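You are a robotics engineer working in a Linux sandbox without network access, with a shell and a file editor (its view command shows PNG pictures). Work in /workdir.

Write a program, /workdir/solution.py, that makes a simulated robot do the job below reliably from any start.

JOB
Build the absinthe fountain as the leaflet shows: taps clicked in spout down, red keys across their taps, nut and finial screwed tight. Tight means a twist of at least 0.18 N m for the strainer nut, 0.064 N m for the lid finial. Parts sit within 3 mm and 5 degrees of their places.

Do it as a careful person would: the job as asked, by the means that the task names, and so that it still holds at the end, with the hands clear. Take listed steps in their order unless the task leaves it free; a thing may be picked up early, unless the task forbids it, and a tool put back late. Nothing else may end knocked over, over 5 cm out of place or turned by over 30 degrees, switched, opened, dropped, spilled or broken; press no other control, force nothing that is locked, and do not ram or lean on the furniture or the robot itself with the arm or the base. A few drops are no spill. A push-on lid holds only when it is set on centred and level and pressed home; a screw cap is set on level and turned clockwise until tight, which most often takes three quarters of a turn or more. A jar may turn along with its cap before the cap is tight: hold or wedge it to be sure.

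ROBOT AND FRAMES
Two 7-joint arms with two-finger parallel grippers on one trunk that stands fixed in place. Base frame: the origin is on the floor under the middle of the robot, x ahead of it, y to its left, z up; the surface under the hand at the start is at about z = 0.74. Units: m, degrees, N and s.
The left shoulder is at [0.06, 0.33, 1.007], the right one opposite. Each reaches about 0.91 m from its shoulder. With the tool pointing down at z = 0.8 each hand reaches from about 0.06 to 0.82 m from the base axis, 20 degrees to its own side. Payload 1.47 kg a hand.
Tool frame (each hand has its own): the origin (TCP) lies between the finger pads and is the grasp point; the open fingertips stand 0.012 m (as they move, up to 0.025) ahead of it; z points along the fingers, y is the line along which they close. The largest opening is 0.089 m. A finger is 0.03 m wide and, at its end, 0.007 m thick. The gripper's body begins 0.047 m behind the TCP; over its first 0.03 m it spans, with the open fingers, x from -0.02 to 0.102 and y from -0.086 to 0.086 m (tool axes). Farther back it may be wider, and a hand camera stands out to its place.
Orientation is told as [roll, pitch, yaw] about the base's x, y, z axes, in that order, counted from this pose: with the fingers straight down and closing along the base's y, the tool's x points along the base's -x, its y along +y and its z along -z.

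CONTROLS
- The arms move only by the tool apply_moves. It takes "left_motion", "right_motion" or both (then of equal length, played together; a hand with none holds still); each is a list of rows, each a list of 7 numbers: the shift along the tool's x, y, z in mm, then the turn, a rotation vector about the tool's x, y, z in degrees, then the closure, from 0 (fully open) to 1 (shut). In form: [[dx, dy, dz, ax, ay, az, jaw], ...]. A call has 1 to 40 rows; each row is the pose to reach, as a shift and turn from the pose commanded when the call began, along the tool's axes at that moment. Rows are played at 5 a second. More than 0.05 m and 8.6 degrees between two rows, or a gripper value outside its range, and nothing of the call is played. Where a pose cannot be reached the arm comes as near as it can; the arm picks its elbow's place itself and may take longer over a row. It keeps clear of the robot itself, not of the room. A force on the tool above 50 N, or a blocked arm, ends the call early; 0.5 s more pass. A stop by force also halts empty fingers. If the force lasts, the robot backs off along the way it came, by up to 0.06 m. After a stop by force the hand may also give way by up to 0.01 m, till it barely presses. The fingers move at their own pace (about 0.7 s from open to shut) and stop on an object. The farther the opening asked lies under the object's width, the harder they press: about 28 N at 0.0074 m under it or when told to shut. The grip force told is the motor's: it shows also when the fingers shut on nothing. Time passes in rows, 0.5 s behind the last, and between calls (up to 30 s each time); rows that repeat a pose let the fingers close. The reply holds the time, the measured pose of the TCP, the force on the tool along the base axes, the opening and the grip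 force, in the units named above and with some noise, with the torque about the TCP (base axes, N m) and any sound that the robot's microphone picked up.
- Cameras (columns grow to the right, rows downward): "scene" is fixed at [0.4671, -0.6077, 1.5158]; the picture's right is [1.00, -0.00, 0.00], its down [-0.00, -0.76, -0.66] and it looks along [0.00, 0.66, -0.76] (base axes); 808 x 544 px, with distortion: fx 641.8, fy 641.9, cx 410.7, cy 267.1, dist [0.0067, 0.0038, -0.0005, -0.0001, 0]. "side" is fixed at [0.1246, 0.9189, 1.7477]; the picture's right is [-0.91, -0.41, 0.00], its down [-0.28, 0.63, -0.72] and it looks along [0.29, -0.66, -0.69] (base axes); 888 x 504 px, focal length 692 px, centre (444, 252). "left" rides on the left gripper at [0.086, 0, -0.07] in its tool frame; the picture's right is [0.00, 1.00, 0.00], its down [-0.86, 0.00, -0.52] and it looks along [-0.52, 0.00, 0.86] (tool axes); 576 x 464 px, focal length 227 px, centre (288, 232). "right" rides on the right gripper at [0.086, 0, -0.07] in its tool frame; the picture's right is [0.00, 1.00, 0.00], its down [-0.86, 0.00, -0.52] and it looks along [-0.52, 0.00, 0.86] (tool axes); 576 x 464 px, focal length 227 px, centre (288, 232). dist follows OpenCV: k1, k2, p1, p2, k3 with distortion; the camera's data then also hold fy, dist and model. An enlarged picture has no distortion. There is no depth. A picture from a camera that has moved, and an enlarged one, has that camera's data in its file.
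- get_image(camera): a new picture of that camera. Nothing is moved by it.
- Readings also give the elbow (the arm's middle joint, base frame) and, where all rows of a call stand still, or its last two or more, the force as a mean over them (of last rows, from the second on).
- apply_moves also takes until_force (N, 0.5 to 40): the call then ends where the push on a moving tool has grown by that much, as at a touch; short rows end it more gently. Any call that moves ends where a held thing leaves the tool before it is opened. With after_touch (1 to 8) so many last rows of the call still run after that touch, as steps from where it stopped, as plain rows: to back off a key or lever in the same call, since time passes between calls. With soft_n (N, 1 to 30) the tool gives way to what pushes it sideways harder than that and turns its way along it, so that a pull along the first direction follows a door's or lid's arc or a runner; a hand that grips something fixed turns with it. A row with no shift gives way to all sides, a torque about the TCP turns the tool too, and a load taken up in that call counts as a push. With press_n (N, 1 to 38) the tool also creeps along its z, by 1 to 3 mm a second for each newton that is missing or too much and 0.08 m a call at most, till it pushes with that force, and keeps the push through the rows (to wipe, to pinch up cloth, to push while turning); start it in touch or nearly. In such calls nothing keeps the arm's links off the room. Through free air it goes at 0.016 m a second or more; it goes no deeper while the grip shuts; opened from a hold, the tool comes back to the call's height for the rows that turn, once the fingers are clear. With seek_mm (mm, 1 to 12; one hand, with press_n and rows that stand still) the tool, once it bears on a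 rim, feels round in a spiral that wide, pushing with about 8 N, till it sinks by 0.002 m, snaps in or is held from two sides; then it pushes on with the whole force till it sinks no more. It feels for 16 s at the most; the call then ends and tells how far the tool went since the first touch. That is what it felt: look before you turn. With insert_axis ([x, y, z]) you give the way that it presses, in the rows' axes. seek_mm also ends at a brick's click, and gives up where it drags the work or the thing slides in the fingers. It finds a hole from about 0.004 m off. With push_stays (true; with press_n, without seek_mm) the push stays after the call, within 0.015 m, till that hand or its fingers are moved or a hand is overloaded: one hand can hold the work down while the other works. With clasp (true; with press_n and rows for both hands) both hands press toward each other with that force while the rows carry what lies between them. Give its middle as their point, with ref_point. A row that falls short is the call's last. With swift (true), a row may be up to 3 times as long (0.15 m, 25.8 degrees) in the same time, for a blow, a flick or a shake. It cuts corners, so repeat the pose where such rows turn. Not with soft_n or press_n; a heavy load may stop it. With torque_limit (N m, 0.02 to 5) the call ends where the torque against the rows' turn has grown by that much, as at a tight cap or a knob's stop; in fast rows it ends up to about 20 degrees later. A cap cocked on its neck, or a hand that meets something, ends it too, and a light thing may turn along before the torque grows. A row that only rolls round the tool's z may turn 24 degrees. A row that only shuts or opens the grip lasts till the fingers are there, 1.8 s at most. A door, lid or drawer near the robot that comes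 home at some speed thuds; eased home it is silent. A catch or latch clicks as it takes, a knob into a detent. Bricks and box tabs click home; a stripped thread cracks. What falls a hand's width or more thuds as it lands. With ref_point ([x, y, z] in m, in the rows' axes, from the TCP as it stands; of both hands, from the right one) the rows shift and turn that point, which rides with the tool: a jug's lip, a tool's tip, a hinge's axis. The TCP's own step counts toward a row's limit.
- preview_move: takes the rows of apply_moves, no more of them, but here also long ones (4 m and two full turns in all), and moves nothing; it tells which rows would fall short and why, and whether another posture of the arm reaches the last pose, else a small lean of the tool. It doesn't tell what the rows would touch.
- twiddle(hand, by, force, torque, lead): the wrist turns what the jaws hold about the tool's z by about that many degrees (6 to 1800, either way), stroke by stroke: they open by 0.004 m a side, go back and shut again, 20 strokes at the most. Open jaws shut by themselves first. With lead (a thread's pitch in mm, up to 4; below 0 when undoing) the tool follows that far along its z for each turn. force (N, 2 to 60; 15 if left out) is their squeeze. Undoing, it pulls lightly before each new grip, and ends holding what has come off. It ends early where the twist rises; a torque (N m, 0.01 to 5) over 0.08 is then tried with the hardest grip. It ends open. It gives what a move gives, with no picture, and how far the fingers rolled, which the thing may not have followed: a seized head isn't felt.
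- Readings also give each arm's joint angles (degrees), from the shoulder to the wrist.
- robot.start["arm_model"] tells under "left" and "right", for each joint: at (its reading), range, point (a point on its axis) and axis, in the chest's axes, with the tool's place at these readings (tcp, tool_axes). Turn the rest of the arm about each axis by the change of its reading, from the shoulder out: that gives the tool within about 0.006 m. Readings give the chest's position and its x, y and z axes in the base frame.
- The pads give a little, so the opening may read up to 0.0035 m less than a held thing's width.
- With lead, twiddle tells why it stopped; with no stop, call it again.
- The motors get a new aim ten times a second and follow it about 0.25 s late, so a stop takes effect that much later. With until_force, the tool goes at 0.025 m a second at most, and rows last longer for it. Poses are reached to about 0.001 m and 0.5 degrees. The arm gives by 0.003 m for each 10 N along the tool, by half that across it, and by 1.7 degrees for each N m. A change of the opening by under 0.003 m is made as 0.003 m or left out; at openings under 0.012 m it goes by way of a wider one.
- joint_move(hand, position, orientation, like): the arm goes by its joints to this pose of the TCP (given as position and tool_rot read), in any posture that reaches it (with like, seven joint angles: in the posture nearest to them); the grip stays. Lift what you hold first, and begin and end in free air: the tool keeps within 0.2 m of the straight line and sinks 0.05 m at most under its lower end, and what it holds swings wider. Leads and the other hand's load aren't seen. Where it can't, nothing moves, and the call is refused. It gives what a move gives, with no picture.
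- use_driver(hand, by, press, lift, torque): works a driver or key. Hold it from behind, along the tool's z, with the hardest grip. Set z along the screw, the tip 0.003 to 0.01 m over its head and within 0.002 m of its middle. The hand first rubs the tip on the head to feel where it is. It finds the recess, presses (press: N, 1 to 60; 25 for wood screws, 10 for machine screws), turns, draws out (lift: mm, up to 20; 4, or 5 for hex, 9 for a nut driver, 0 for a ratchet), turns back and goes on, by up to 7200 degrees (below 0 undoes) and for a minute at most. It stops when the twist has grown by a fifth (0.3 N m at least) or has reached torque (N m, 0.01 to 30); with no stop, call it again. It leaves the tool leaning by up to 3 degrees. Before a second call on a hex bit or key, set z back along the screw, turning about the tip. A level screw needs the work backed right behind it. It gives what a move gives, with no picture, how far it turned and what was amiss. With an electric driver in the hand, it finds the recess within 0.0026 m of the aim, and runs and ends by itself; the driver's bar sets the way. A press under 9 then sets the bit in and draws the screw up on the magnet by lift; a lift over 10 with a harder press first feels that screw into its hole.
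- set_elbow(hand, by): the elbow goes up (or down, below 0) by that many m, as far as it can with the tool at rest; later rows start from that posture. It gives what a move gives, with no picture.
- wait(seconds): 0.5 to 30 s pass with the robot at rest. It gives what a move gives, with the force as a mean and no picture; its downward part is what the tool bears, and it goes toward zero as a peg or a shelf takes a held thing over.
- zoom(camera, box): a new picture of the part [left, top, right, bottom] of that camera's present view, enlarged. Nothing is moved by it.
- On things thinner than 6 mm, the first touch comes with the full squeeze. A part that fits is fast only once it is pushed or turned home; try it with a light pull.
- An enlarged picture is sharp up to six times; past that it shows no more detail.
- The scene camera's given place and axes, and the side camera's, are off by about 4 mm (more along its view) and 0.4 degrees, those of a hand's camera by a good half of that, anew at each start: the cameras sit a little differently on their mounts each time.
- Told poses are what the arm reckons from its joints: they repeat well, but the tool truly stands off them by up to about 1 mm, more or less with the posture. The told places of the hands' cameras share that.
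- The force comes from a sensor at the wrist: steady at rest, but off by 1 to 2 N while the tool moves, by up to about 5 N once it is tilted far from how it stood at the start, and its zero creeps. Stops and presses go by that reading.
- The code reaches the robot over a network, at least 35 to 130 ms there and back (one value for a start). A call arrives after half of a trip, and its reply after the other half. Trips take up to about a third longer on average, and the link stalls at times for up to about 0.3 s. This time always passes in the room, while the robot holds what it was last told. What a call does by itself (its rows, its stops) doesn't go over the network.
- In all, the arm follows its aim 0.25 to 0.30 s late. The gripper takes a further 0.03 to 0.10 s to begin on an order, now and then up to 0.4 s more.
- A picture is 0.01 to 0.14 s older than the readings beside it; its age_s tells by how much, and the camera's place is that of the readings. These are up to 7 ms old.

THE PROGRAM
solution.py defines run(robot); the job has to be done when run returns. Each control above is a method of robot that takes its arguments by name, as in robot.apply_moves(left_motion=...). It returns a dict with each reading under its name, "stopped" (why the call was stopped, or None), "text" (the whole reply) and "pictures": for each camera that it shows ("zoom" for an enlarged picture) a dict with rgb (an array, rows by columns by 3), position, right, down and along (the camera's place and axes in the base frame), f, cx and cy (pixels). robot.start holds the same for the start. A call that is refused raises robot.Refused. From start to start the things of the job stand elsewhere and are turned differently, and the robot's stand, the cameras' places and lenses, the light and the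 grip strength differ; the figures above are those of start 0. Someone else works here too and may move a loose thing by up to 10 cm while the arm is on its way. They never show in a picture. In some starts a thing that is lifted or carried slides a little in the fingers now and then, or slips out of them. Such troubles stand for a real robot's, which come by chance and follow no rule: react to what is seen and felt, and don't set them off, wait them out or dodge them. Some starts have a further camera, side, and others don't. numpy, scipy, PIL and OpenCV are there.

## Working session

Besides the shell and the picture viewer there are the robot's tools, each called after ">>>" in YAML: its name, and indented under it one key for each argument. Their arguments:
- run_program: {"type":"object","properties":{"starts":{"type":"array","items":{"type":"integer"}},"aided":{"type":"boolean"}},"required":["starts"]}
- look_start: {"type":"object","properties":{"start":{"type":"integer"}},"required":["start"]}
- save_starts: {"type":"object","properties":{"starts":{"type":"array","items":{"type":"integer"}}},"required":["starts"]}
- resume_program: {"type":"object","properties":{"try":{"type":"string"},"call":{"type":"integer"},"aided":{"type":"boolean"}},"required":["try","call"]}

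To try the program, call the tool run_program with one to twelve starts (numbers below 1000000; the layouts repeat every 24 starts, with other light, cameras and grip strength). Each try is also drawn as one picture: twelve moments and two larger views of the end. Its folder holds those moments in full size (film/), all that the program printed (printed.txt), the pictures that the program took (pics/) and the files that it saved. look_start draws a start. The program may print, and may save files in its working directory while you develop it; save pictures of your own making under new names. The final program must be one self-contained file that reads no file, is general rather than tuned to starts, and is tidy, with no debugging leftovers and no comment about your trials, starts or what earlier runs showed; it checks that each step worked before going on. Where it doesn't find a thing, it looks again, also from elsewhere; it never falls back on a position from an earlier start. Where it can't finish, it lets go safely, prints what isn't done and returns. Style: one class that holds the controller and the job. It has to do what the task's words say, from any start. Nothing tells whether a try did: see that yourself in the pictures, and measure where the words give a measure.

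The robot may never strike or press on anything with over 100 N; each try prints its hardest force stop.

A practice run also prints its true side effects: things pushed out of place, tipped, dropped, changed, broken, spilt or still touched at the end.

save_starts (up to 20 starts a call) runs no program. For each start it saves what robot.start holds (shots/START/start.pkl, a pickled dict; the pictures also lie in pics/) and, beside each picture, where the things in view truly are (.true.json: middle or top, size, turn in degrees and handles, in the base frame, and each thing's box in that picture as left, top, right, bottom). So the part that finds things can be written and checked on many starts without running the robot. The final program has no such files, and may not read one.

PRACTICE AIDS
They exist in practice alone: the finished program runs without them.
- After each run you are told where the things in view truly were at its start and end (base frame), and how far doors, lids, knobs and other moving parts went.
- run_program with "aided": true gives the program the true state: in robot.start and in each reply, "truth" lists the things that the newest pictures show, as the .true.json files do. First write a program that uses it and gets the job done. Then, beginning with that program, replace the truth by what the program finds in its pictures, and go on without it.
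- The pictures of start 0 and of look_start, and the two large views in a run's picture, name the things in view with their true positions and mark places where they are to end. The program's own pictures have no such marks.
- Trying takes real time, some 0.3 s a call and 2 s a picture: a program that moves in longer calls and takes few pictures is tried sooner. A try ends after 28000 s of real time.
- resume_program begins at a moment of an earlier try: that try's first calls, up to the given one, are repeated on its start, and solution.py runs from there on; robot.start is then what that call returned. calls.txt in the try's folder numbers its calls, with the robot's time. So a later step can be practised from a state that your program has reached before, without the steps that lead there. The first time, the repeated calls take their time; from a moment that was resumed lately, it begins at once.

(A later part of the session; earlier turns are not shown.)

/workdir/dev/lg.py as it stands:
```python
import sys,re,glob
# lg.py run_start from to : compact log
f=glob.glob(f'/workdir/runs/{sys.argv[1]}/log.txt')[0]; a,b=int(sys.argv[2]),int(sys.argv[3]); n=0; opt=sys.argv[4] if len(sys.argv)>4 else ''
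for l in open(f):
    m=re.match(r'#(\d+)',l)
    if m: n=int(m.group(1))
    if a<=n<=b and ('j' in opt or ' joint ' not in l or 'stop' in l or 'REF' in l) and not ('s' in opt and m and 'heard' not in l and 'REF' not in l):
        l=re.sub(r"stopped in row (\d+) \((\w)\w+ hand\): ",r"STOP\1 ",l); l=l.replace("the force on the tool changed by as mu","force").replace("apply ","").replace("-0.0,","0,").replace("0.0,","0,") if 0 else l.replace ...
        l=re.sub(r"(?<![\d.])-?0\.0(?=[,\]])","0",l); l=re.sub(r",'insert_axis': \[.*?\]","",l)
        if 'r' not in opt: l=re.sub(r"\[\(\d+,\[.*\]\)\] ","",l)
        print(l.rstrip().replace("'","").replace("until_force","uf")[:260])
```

>>> run_program:
  starts: [14,15,16,17,18,19]

```text
start 14: the program ran to its end; ended at 4194 s after 2140 calls; force stops 0; side effects: none; picture: runs/061_start14/film.png
truly, at the start (base frame, m): stem sleeve middle [0.504, -0.295, 0.79], turned -77.0 degrees; tap hub middle [0.71, -0.179, 0.755], turned 173.0 degrees; tap key middle [0.796, 0.013, 0.756], turned 59.0 degrees; tap key middle [0.453, -0.006, 0.756], turned -118.0 degrees; tap key middle [0.603, -0.308, 0.756], turned -154.0 degrees; tap key middle [0.741, -0.324, 0.756], turned -161.0 degrees; bowl seal middle [0.653, -0.288, 0.744], turned -96.0 degrees; fountain bowl middle [0.742, 0.203, 0.782], turned -166.0 degrees; fountain lid middle [0.584, 0.179, 0.765], turned 90.0 degrees; drip tap middle [0.464, 0.231, 0.761], turned -88.0 degrees; drip tap middle [0.466, 0.179, 0.761], turned -88.0 degrees; drip tap middle [0.468, 0.127, 0.761], turned -88.0 degrees; drip tap middle [0.47, 0.075, 0.761], turned -88.0 degrees; strainer nut middle [0.568, -0.159, 0.752], turned 67.0 degrees; lid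 finial middle [0.545, 0.032, 0.751], turned 136.0 degrees; tap holder middle [0.473, 0.153, 0.748], turned -88.0 degrees
truly, at the end (base frame, m): stem sleeve middle [0.67, -0.009, 0.83], turned -52.0 degrees; tap hub middle [0.671, -0.009, 0.895], turned -178.0 degrees; tap key middle [0.796, 0.013, 0.756], turned 59.0 degrees; tap key middle [0.453, -0.006, 0.756], turned -118.0 degrees; tap key middle [0.603, -0.308, 0.756], turned -154.0 degrees; tap key middle [0.741, -0.324, 0.756], turned -161.0 degrees; bowl seal middle [0.653, -0.288, 0.744], turned -96.0 degrees; fountain bowl middle [0.742, 0.203, 0.782], turned -166.0 degrees; fountain lid middle [0.584, 0.179, 0.765], turned 90.0 degrees; drip tap middle [0.672, -0.069, 0.889], turned 2.0 degrees; drip tap middle [0.669, 0.05, 0.889], turned -178.0 degrees; drip tap middle [0.611, -0.011, 0.889], turned -88.0 degrees; drip tap middle [0.746, -0.21, 0.749], turned 121.0 degrees; strainer nut middle [0.568, -0.159, 0.752], turned 67.0 degrees; lid finial middle [0.545, 0.032, 0.751], turned 136.0 degrees; carrying post middle [0.47, 0.435, 0.825], turned 90.0 degrees
204 s: the sleeve sits: 0.5 mm, 0.2 degrees
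306 s: the hub sits: 2.8 mm, 0.4 degrees
425 s: the left hand met something before it could grip
486 s: the tap isn't where it was
717 s: the tap sits: 0.6 mm, 0.3 degrees
842 s: the tap sits: 0.9 mm, 0.3 degrees
962 s: the tap sits: 0.9 mm, 0.5 degrees
1327 s: the tap won't lie so that it can be fitted
1813 s: the tap won't lie so that it can be fitted
2313 s: the tap won't lie so that it can be fitted
2790 s: the tap won't lie so that it can be fitted
3266 s: the tap won't lie so that it can be fitted
3692 s: the tap won't lie so that it can be fitted
4182 s: the tap won't lie so that it can be fitted
4194 s: not done: tap, key, seal, bowl, nut, lid, finial
calls 2140 real 5512 cpu 1185

start 15: the program ran to its end; ended at 2639 s after 1337 calls; force stops 0; side effects: none; picture: runs/061_start15/film.png
truly, at the start (base frame, m): stem sleeve middle [0.598, -0.297, 0.79], turned 163.0 degrees; tap hub middle [0.543, -0.172, 0.755], turned 4.0 degrees; tap key middle [0.566, -0.113, 0.756], turned -162.0 degrees; tap key middle [0.518, -0.07, 0.756], turned 166.0 degrees; tap key middle [0.617, -0.139, 0.756], turned 64.0 degrees; tap key middle [0.592, -0.23, 0.756], turned 141.0 degrees; bowl seal middle [0.75, -0.111, 0.744], turned -158.0 degrees; fountain bowl middle [0.717, 0.204, 0.782], turned 142.0 degrees; fountain lid middle [0.565, 0.234, 0.765], turned 90.0 degrees; drip tap middle [0.445, 0.228, 0.761], turned -95.0 degrees; drip tap middle [0.44, 0.177, 0.761], turned -95.0 degrees; drip tap middle [0.435, 0.125, 0.761], turned -95.0 degrees; drip tap middle [0.43, 0.073, 0.761], turned -95.0 degrees; strainer nut middle [0.746, -0.204, 0.752], turned -71.0 degrees; lid finial middle [0.514, -0.239, 0.751], turned 93.0 degrees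; key holder middle [0.42, -0.145, 0.748], turned -90.0 degrees
truly, at the end (base frame, m): stem sleeve middle [0.621, -0.009, 0.83], turned -167.0 degrees; tap hub middle [0.621, -0.009, 0.895], turned -90.0 degrees; tap key middle [0.693, -0.009, 0.906], turned 90.0 degrees; tap key middle [0.55, -0.008, 0.906], turned 92.0 degrees; tap key middle [0.622, 0.062, 0.906], turned 1.0 degrees; tap key middle [0.621, -0.08, 0.906], turned 0.0 degrees; bowl seal middle [0.62, -0.008, 0.914], turned 141.0 degrees; fountain bowl middle [0.621, -0.008, 0.961], turned 129.0 degrees; fountain lid middle [0.621, -0.009, 1.022], turned 25.0 degrees; drip tap middle [0.621, 0.051, 0.889], turned 180.0 degrees; drip tap middle [0.621, -0.068, 0.889], turned 0.0 degrees; drip tap middle [0.562, -0.009, 0.889], turned -90.0 degrees; drip tap middle [0.681, -0.009, 0.889], turned 90.0 degrees; strainer nut middle [0.621, -0.009, 0.957], turned -137.0 degrees; lid finial middle [0.621, -0.009, 1.053], turned -160.0 degrees; carrying post middle [0.42, 0.435, 0.825], turned 90.0 degrees
215 s: the sleeve sits: 1.1 mm, 0.1 degrees
334 s: the hub sits: 0.6 mm, 0.3 degrees
478 s: the tap sits: 2.1 mm, 0.3 degrees
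608 s: the tap sits: 1.2 mm, 0.2 degrees
738 s: the tap sits: 1.8 mm, 0.9 degrees
870 s: the tap sits: 0.7 mm, 0.4 degrees
974 s: the hub is in the middle of its play
1094 s: the key sits: 0.9 mm, 0.4 degrees
1177 s: the key sits: 1.1 mm, 0.5 degrees
1262 s: the key sits: 0.5 mm, 0.3 degrees
1351 s: the key sits: 0.9 mm, 1.8 degrees
1437 s: the seal sits: 1.4 mm, 0.4 degrees
1514 s: the bowl sits: 0.8 mm, 0.2 degrees
1578 s: the nut slipped out of the right hand
2064 s: the nut is tight at 0.25 N m
2093 s: the nut sits: 1.3 mm, 0.7 degrees
2216 s: the lid sits: 0.7 mm, 0.5 degrees
2461 s: the finial is tight at 0.08 N m
2480 s: the finial sits: 0.1 mm, 0.4 degrees
2556 s: the key sits: 0.9 mm, 1.6 degrees
2580 s: the key sits: 0.5 mm, 0.4 degrees
2603 s: the key sits: 0.7 mm, 0.2 degrees
2628 s: the key sits: 0.4 mm, 0.3 degrees
2639 s: the fountain is built
calls 1337 real 4101 cpu 701

start 16: the program ran to its end; ended at 2770 s after 1426 calls; force stops 0; side effects: none; picture: runs/061_start16/film.png
truly, at the start (base frame, m): stem sleeve middle [0.859, -0.224, 0.79], turned -156.0 degrees; tap hub middle [0.637, -0.097, 0.755], turned -76.0 degrees; tap key middle [0.612, -0.189, 0.756], turned 170.0 degrees; tap key middle [0.411, -0.021, 0.756], turned -115.0 degrees; tap key middle [0.82, -0.099, 0.756], turned 1.0 degrees; tap key middle [0.562, -0.051, 0.756], turned 87.0 degrees; bowl seal middle [0.659, -0.25, 0.744], turned 135.0 degrees; fountain bowl middle [0.721, 0.186, 0.782], turned -110.0 degrees; fountain lid middle [0.672, 0.344, 0.765], turned -31.0 degrees; drip tap middle [0.466, 0.221, 0.761], turned -73.0 degrees; drip tap middle [0.482, 0.171, 0.761], turned -73.0 degrees; drip tap middle [0.497, 0.122, 0.761],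 turned -73.0 degrees; drip tap middle [0.513, 0.072, 0.761], turned -73.0 degrees; strainer nut middle [0.816, 0.065, 0.752], turned -84.0 degrees; lid finial middle [0.456, -0.28, 0.751], turned -91.0 degrees; tap holder middle [0.495, 0.148, 0.748], turned -73.0 degrees
truly, at the end (base frame, m): stem sleeve middle [0.67, 0.041, 0.83], turned -138.0 degrees; tap hub middle [0.67, 0.041, 0.895], turned -1.0 degrees; tap key middle [0.598, 0.042, 0.906], turned 87.0 degrees; tap key middle [0.67, 0.112, 0.906], turned 177.0 degrees; tap key middle [0.669, -0.03, 0.906], turned -1.0 degrees; tap key middle [0.741, 0.04, 0.906], turned 90.0 degrees; bowl seal middle [0.67, 0.04, 0.914], turned 150.0 degrees; fountain bowl middle [0.67, 0.042, 0.961], turned -129.0 degrees; fountain lid middle [0.671, 0.042, 1.022], turned -77.0 degrees; drip tap middle [0.61, 0.042, 0.889], turned -91.0 degrees; drip tap middle [0.729, 0.041, 0.889], turned 89.0 degrees; drip tap middle [0.67, 0.1, 0.889], turned 179.0 degrees; drip tap middle [0.669, -0.018, 0.889], turned -1.0 degrees; strainer nut middle [0.67, 0.041, 0.957], turned 49.0 degrees; lid finial middle [0.671, 0.042, 1.053], turned -127.0 degrees; carrying post middle [0.47, 0.485, 0.825], turned 90.0 degrees
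227 s: the sleeve sits: 0.5 mm, 0.2 degrees
353 s: the hub sits: 2.7 mm, 0.3 degrees
510 s: the tap sits: 1.5 mm, 0.8 degrees
620 s: the tap sits: 0.4 mm, 0.3 degrees
733 s: the tap sits: 0.3 mm, 0.2 degrees
846 s: the tap sits: 0.7 mm, 0.8 degrees
941 s: the hub is in the middle of its play
1043 s: the key sits: 0.8 mm, 1.5 degrees
1115 s: the key sits: 0.5 mm, 1.2 degrees
1195 s: the key sits: 0.1 mm, 0.2 degrees
1278 s: the key sits: 0.4 mm, 1.0 degrees
1348 s: the seal sits: 0.7 mm, 0.4 degrees
1424 s: the bowl is off its seat: 4.8 mm, 0.2 degrees
1453 s: the bowl sits: 0.9 mm, 0.2 degrees
1508 s: the left hand closed to 29 mm instead of 25.6
1988 s: the nut is tight at 0.30 N m
2015 s: the nut sits: 0.4 mm, 0.4 degrees
2150 s: the lid sits: 1.6 mm, 0.1 degrees
2188 s: the right hand met something before it could grip
2545 s: the finial is tight at 0.13 N m
2569 s: the finial sits: 0.3 mm, 0.4 degrees
2646 s: the key is off its seat: 0.6 mm, 7.0 degrees
2690 s: the key sits: 0.5 mm, 0.8 degrees
2714 s: the key sits: 0.6 mm, 2.2 degrees
2736 s: the key sits: 0.3 mm, 0.7 degrees
2758 s: the key sits: 0.3 mm, 1.9 degrees
2770 s: the fountain is built
calls 1426 real 4297 cpu 790

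start 17: the program ran to its end; ended at 2597 s after 1419 calls; force stops 0; side effects: none; picture: runs/061_start17/film.png
truly, at the start (base frame, m): stem sleeve middle [0.526, -0.134, 0.79], turned -122.0 degrees; tap hub middle [0.572, 0.206, 0.755], turned -141.0 degrees; tap key middle [0.511, -0.041, 0.756], turned -19.0 degrees; tap key middle [0.382, -0.073, 0.756], turned 57.0 degrees; tap key middle [0.612, -0.194, 0.756], turned 114.0 degrees; tap key middle [0.586, -0.099, 0.756], turned -56.0 degrees; bowl seal middle [0.664, -0.184, 0.744], turned -94.0 degrees; fountain bowl middle [0.755, 0.283, 0.782], turned -177.0 degrees; fountain lid middle [0.526, 0.357, 0.765], turned 155.0 degrees; drip tap middle [0.424, 0.223, 0.761], turned -79.0 degrees; drip tap middle [0.434, 0.172, 0.761], turned -79.0 degrees; drip tap middle [0.444, 0.121, 0.761], turned -79.0 degrees; drip tap middle [0.455, 0.07, 0.761], turned -79.0 degrees; strainer nut middle [0.742, 0.0, 0.752], turned 58.0 degrees; lid finial middle [0.724, -0.092, 0.751], turned 163.0 degrees; key holder middle [0.42, -0.095, 0.748], turned -90.0 degrees
truly, at the end (base frame, m): stem sleeve middle [0.619, 0.042, 0.83], turned -107.0 degrees; tap hub middle [0.619, 0.041, 0.895], turned 177.0 degrees; tap key middle [0.616, -0.03, 0.906], turned -3.0 degrees; tap key middle [0.622, 0.112, 0.906], turned -2.0 degrees; tap key middle [0.547, 0.045, 0.906], turned 88.0 degrees; tap key middle [0.69, 0.038, 0.906], turned -93.0 degrees; bowl seal middle [0.618, 0.041, 0.914], turned -67.0 degrees; fountain bowl middle [0.618, 0.042, 0.961], turned 170.0 degrees; fountain lid middle [0.619, 0.041, 1.022], turned 89.0 degrees; drip tap middle [0.621, 0.101, 0.889], turned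 177.0 degrees; drip tap middle [0.678, 0.039, 0.889], turned 87.0 degrees; drip tap middle [0.559, 0.044, 0.889], turned -93.0 degrees; drip tap middle [0.616, -0.018, 0.889], turned -3.0 degrees; strainer nut middle [0.618, 0.041, 0.957], turned 96.0 degrees; lid finial middle [0.619, 0.041, 1.053], turned -120.0 degrees; carrying post middle [0.42, 0.485, 0.825], turned 90.0 degrees
204 s: the sleeve sits: 0.7 mm, 0.2 degrees
302 s: the hub sits: 2.9 mm, 0.2 degrees
435 s: the tap sits: 1.4 mm, 0.7 degrees
562 s: the tap stops 13 mm short of its seat
635 s: the tap sits: 1.1 mm, 0.4 degrees
820 s: the right hand met something before it could grip
925 s: the tap sits: 2.3 mm, 0.4 degrees
1132 s: the tap sits: 0.9 mm, 0.7 degrees
1223 s: the hub is in the middle of its play
1318 s: the key sits: 0.4 mm, 0.2 degrees
1397 s: the key sits: 0.3 mm, 0.2 degrees
1472 s: the key sits: 0.8 mm, 0.7 degrees
1550 s: the key sits: 0.4 mm, 0.8 degrees
1623 s: the seal sits: 1.0 mm, 0.4 degrees
1701 s: the bowl sits: 1.4 mm, 0.6 degrees
2083 s: the nut is tight at 0.37 N m
2097 s: the nut sits: 0.5 mm, 1.5 degrees
2212 s: the lid sits: 1.3 mm, 0.2 degrees
2431 s: the finial is tight at 0.11 N m
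2443 s: the finial sits: 0.3 mm, 0.1 degrees
2518 s: the key sits: 0.5 mm, 1.1 degrees
2542 s: the key sits: 0.8 mm, 0.5 degrees
2565 s: the key sits: 0.1 mm, 0.3 degrees
2586 s: the key sits: 0.4 mm, 0.4 degrees
2597 s: the fountain is built
calls 1419 real 4093 cpu 695

start 18: the program ran to its end; ended at 3792 s after 1908 calls; force stops 0; side effects: none; picture: runs/061_start18/film.png
truly, at the start (base frame, m): stem sleeve middle [0.492, -0.14, 0.79], turned -115.0 degrees; tap hub middle [0.501, -0.051, 0.755], turned -145.0 degrees; tap key middle [0.774, 0.01, 0.756], turned -145.0 degrees; tap key middle [0.787, 0.051, 0.756], turned -80.0 degrees; tap key middle [0.382, -0.017, 0.756], turned -30.0 degrees; tap key middle [0.446, -0.199, 0.756], turned 62.0 degrees; bowl seal middle [0.665, -0.105, 0.744], turned 21.0 degrees; fountain bowl middle [0.719, 0.284, 0.782], turned 160.0 degrees; fountain lid middle [0.56, 0.257, 0.765], turned 98.0 degrees; drip tap middle [0.415, 0.269, 0.761], turned -81.0 degrees; drip tap middle [0.424, 0.218, 0.761], turned -81.0 degrees; drip tap middle [0.432, 0.166, 0.761], turned -81.0 degrees; drip tap middle [0.44, 0.115, 0.761], turned -81.0 degrees; strainer nut middle [0.511, -0.227, 0.752], turned 51.0 degrees; lid finial middle [0.574, -0.107, 0.751], turned -142.0 degrees; tap holder middle [0.434, 0.193, 0.748], turned -81.0 degrees
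truly, at the end (base frame, m): stem sleeve middle [0.621, 0.09, 0.83], turned -101.0 degrees; tap hub middle [0.621, 0.09, 0.895], turned 89.0 degrees; tap key middle [0.621, 0.019, 0.906], turned 179.0 degrees; tap key middle [0.623, 0.162, 0.906], turned 0.0 degrees; tap key middle [0.458, 0.004, 0.747], turned -163.0 degrees; tap key middle [0.692, 0.089, 0.906], turned 97.0 degrees; bowl seal middle [0.62, 0.09, 0.914], turned 37.0 degrees; fountain bowl middle [0.622, 0.09, 0.961], turned 154.0 degrees; fountain lid middle [0.623, 0.09, 1.022], turned 68.0 degrees; drip tap middle [0.562, 0.091, 0.889], turned -91.0 degrees; drip tap middle [0.621, 0.031, 0.889], turned -1.0 degrees; drip tap middle [0.622, 0.15, 0.889], turned 179.0 degrees; drip tap middle [0.681, 0.09, 0.889], turned 89.0 degrees; strainer nut middle [0.621, 0.09, 0.957], turned -56.0 degrees; lid finial middle [0.623, 0.09, 1.053], turned -117.0 degrees; carrying post middle [0.42, 0.535, 0.825], turned 90.0 degrees
319 s: the sleeve sits: 0.4 mm, 0.1 degrees
433 s: the hub sits: 0.2 mm, 0.3 degrees
578 s: the tap sits: 1.6 mm, 0.2 degrees
688 s: the tap is off its seat: 6.2 mm, 0.1 degrees
713 s: the tap sits: 1.1 mm, 0.3 degrees
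822 s: the right hand met something before it could grip
926 s: the tap sits: 0.9 mm, 0.1 degrees
1139 s: the tap sits: 0.6 mm, 0.3 degrees
1226 s: the hub is in the middle of its play
1350 s: the key is off its seat: 0.5 mm, 7.3 degrees
1372 s: the key is off its seat: 0.6 mm, 7.3 degrees
1414 s: the key sits: 0.6 mm, 2.0 degrees
1497 s: the key sits: 0.8 mm, 2.0 degrees
1566 s: the key sits: 0.4 mm, 0.6 degrees
1632 s: the key sits: 0.9 mm, 1.4 degrees
1700 s: the seal sits: 0.6 mm, 0.4 degrees
1772 s: the bowl sits: 1.0 mm, 0.3 degrees
2099 s: the nut is tight at 0.40 N m
2110 s: the nut sits: 1.5 mm, 1.2 degrees
2231 s: the lid sits: 1.8 mm, 0.1 degrees
2452 s: the finial is tight at 0.11 N m
2466 s: the finial sits: 0.2 mm, 0.1 degrees
2541 s: the key is off its seat: 0.7 mm, 9.1 degrees
2585 s: the key sits: 0.3 mm, 0.4 degrees
2612 s: the key is off its seat: 0.5 mm, 5.7 degrees
2656 s: the key sits: 0.4 mm, 1.0 degrees
2680 s: the key is off its seat: 0.3 mm, 7.2 degrees
2690 s: no hand can get at the key
2813 s: the key isn't seen in its place
2942 s: the key is off its seat: 0.3 mm, 7.2 degrees
2954 s: no hand can get at the key
3081 s: the key is off its seat: 0.8 mm, 7.2 degrees
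3091 s: no hand can get at the key
3220 s: the key is off its seat: 0.3 mm, 7.1 degrees
3233 s: no hand can get at the key
3364 s: the key is off its seat: 0.6 mm, 6.9 degrees
3376 s: no hand can get at the key
3504 s: the key is off its seat: 0.4 mm, 7.1 degrees
3516 s: no hand can get at the key
3638 s: the key is off its seat: 0.7 mm, 7.4 degrees
3651 s: no hand can get at the key
3775 s: the key is off its seat: 0.5 mm, 7.0 degrees
3785 s: no hand can get at the key
3792 s: not done: key
calls 1908 real 5589 cpu 1407

start 19: the program ran to its end; ended at 2122 s after 1063 calls; force stops 0; side effects: none; picture: runs/061_start19/film.png
truly, at the start (base frame, m): stem sleeve middle [0.772, -0.169, 0.79], turned -142.0 degrees; tap hub middle [0.605, -0.146, 0.755], turned -176.0 degrees; tap key middle [0.691, -0.114, 0.755], turned 6.0 degrees; tap key middle [0.652, -0.254, 0.756], turned 43.0 degrees; tap key middle [0.574, 0.005, 0.756], turned 163.0 degrees; tap key middle [0.732, -0.244, 0.756], turned -126.0 degrees; bowl seal middle [0.68, -0.124, 0.744], turned 162.0 degrees; fountain bowl middle [0.788, 0.19, 0.782], turned -173.0 degrees; fountain lid middle [0.703, 0.335, 0.765], turned 72.0 degrees; drip tap middle [0.521, 0.261, 0.761], turned -93.0 degrees; drip tap middle [0.518, 0.209, 0.761], turned -93.0 degrees; drip tap middle [0.516, 0.157, 0.761], turned -93.0 degrees; drip tap middle [0.513, 0.105, 0.761], turned -93.0 degrees; strainer nut middle [0.482, -0.262, 0.752], turned 61.0 degrees; lid finial middle [0.598, 0.048, 0.751], turned -44.0 degrees; tap holder middle [0.523, 0.183, 0.748], turned -93.0 degrees
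truly, at the end (base frame, m): stem sleeve middle [0.688, 0.043, 0.83], turned -125.0 degrees; tap hub middle [0.688, 0.043, 0.895], turned 180.0 degrees; tap key middle [0.689, -0.107, 0.749], turned -13.0 degrees; tap key middle [0.617, 0.043, 0.906], turned 91.0 degrees; tap key middle [0.689, 0.114, 0.906], turned 1.0 degrees; tap key middle [0.688, -0.028, 0.906], turned -2.0 degrees; bowl seal middle [0.683, -0.131, 0.744], turned 179.0 degrees; fountain bowl middle [0.788, 0.19, 0.782], turned -173.0 degrees; fountain lid middle [0.703, 0.335, 0.765], turned 72.0 degrees; drip tap middle [0.628, 0.043, 0.889], turned -90.0 degrees; drip tap middle [0.688, 0.102, 0.889], turned 180.0 degrees; drip tap middle [0.687, -0.017, 0.889], turned 0.0 degrees; drip tap middle [0.747, 0.042, 0.889], turned 90.0 degrees; strainer nut middle [0.482, -0.262, 0.752], turned 61.0 degrees; lid finial middle [0.636, 0.231, 0.751], turned -37.0 degrees; carrying post middle [0.52, 0.485, 0.825], turned 90.0 degrees
412 s: the sleeve sits: 0.3 mm, 0.1 degrees
518 s: the hub sits: 2.8 mm, 0.3 degrees
651 s: the tap sits: 0.9 mm, 0.9 degrees
766 s: the tap sits: 0.7 mm, 0.1 degrees
870 s: the tap sits: 0.5 mm, 0.2 degrees
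1000 s: the tap sits: 1.1 mm, 0.7 degrees
1106 s: the key sits: 1.0 mm, 1.5 degrees
1179 s: the key sits: 0.6 mm, 1.8 degrees
1253 s: the key sits: 0.9 mm, 1.8 degrees
1264 s: no key was found
1405 s: the right hand closed to 29 mm instead of 22.6
1539 s: the right hand closed to 26 mm instead of 22.6
1664 s: the key isn't where it was
1793 s: the key isn't where it was
1987 s: the key isn't where it was
2114 s: the key isn't where it was
2122 s: not done: key, seal, bowl, nut, lid, finial
calls 1063 real 3017 cpu 879
```

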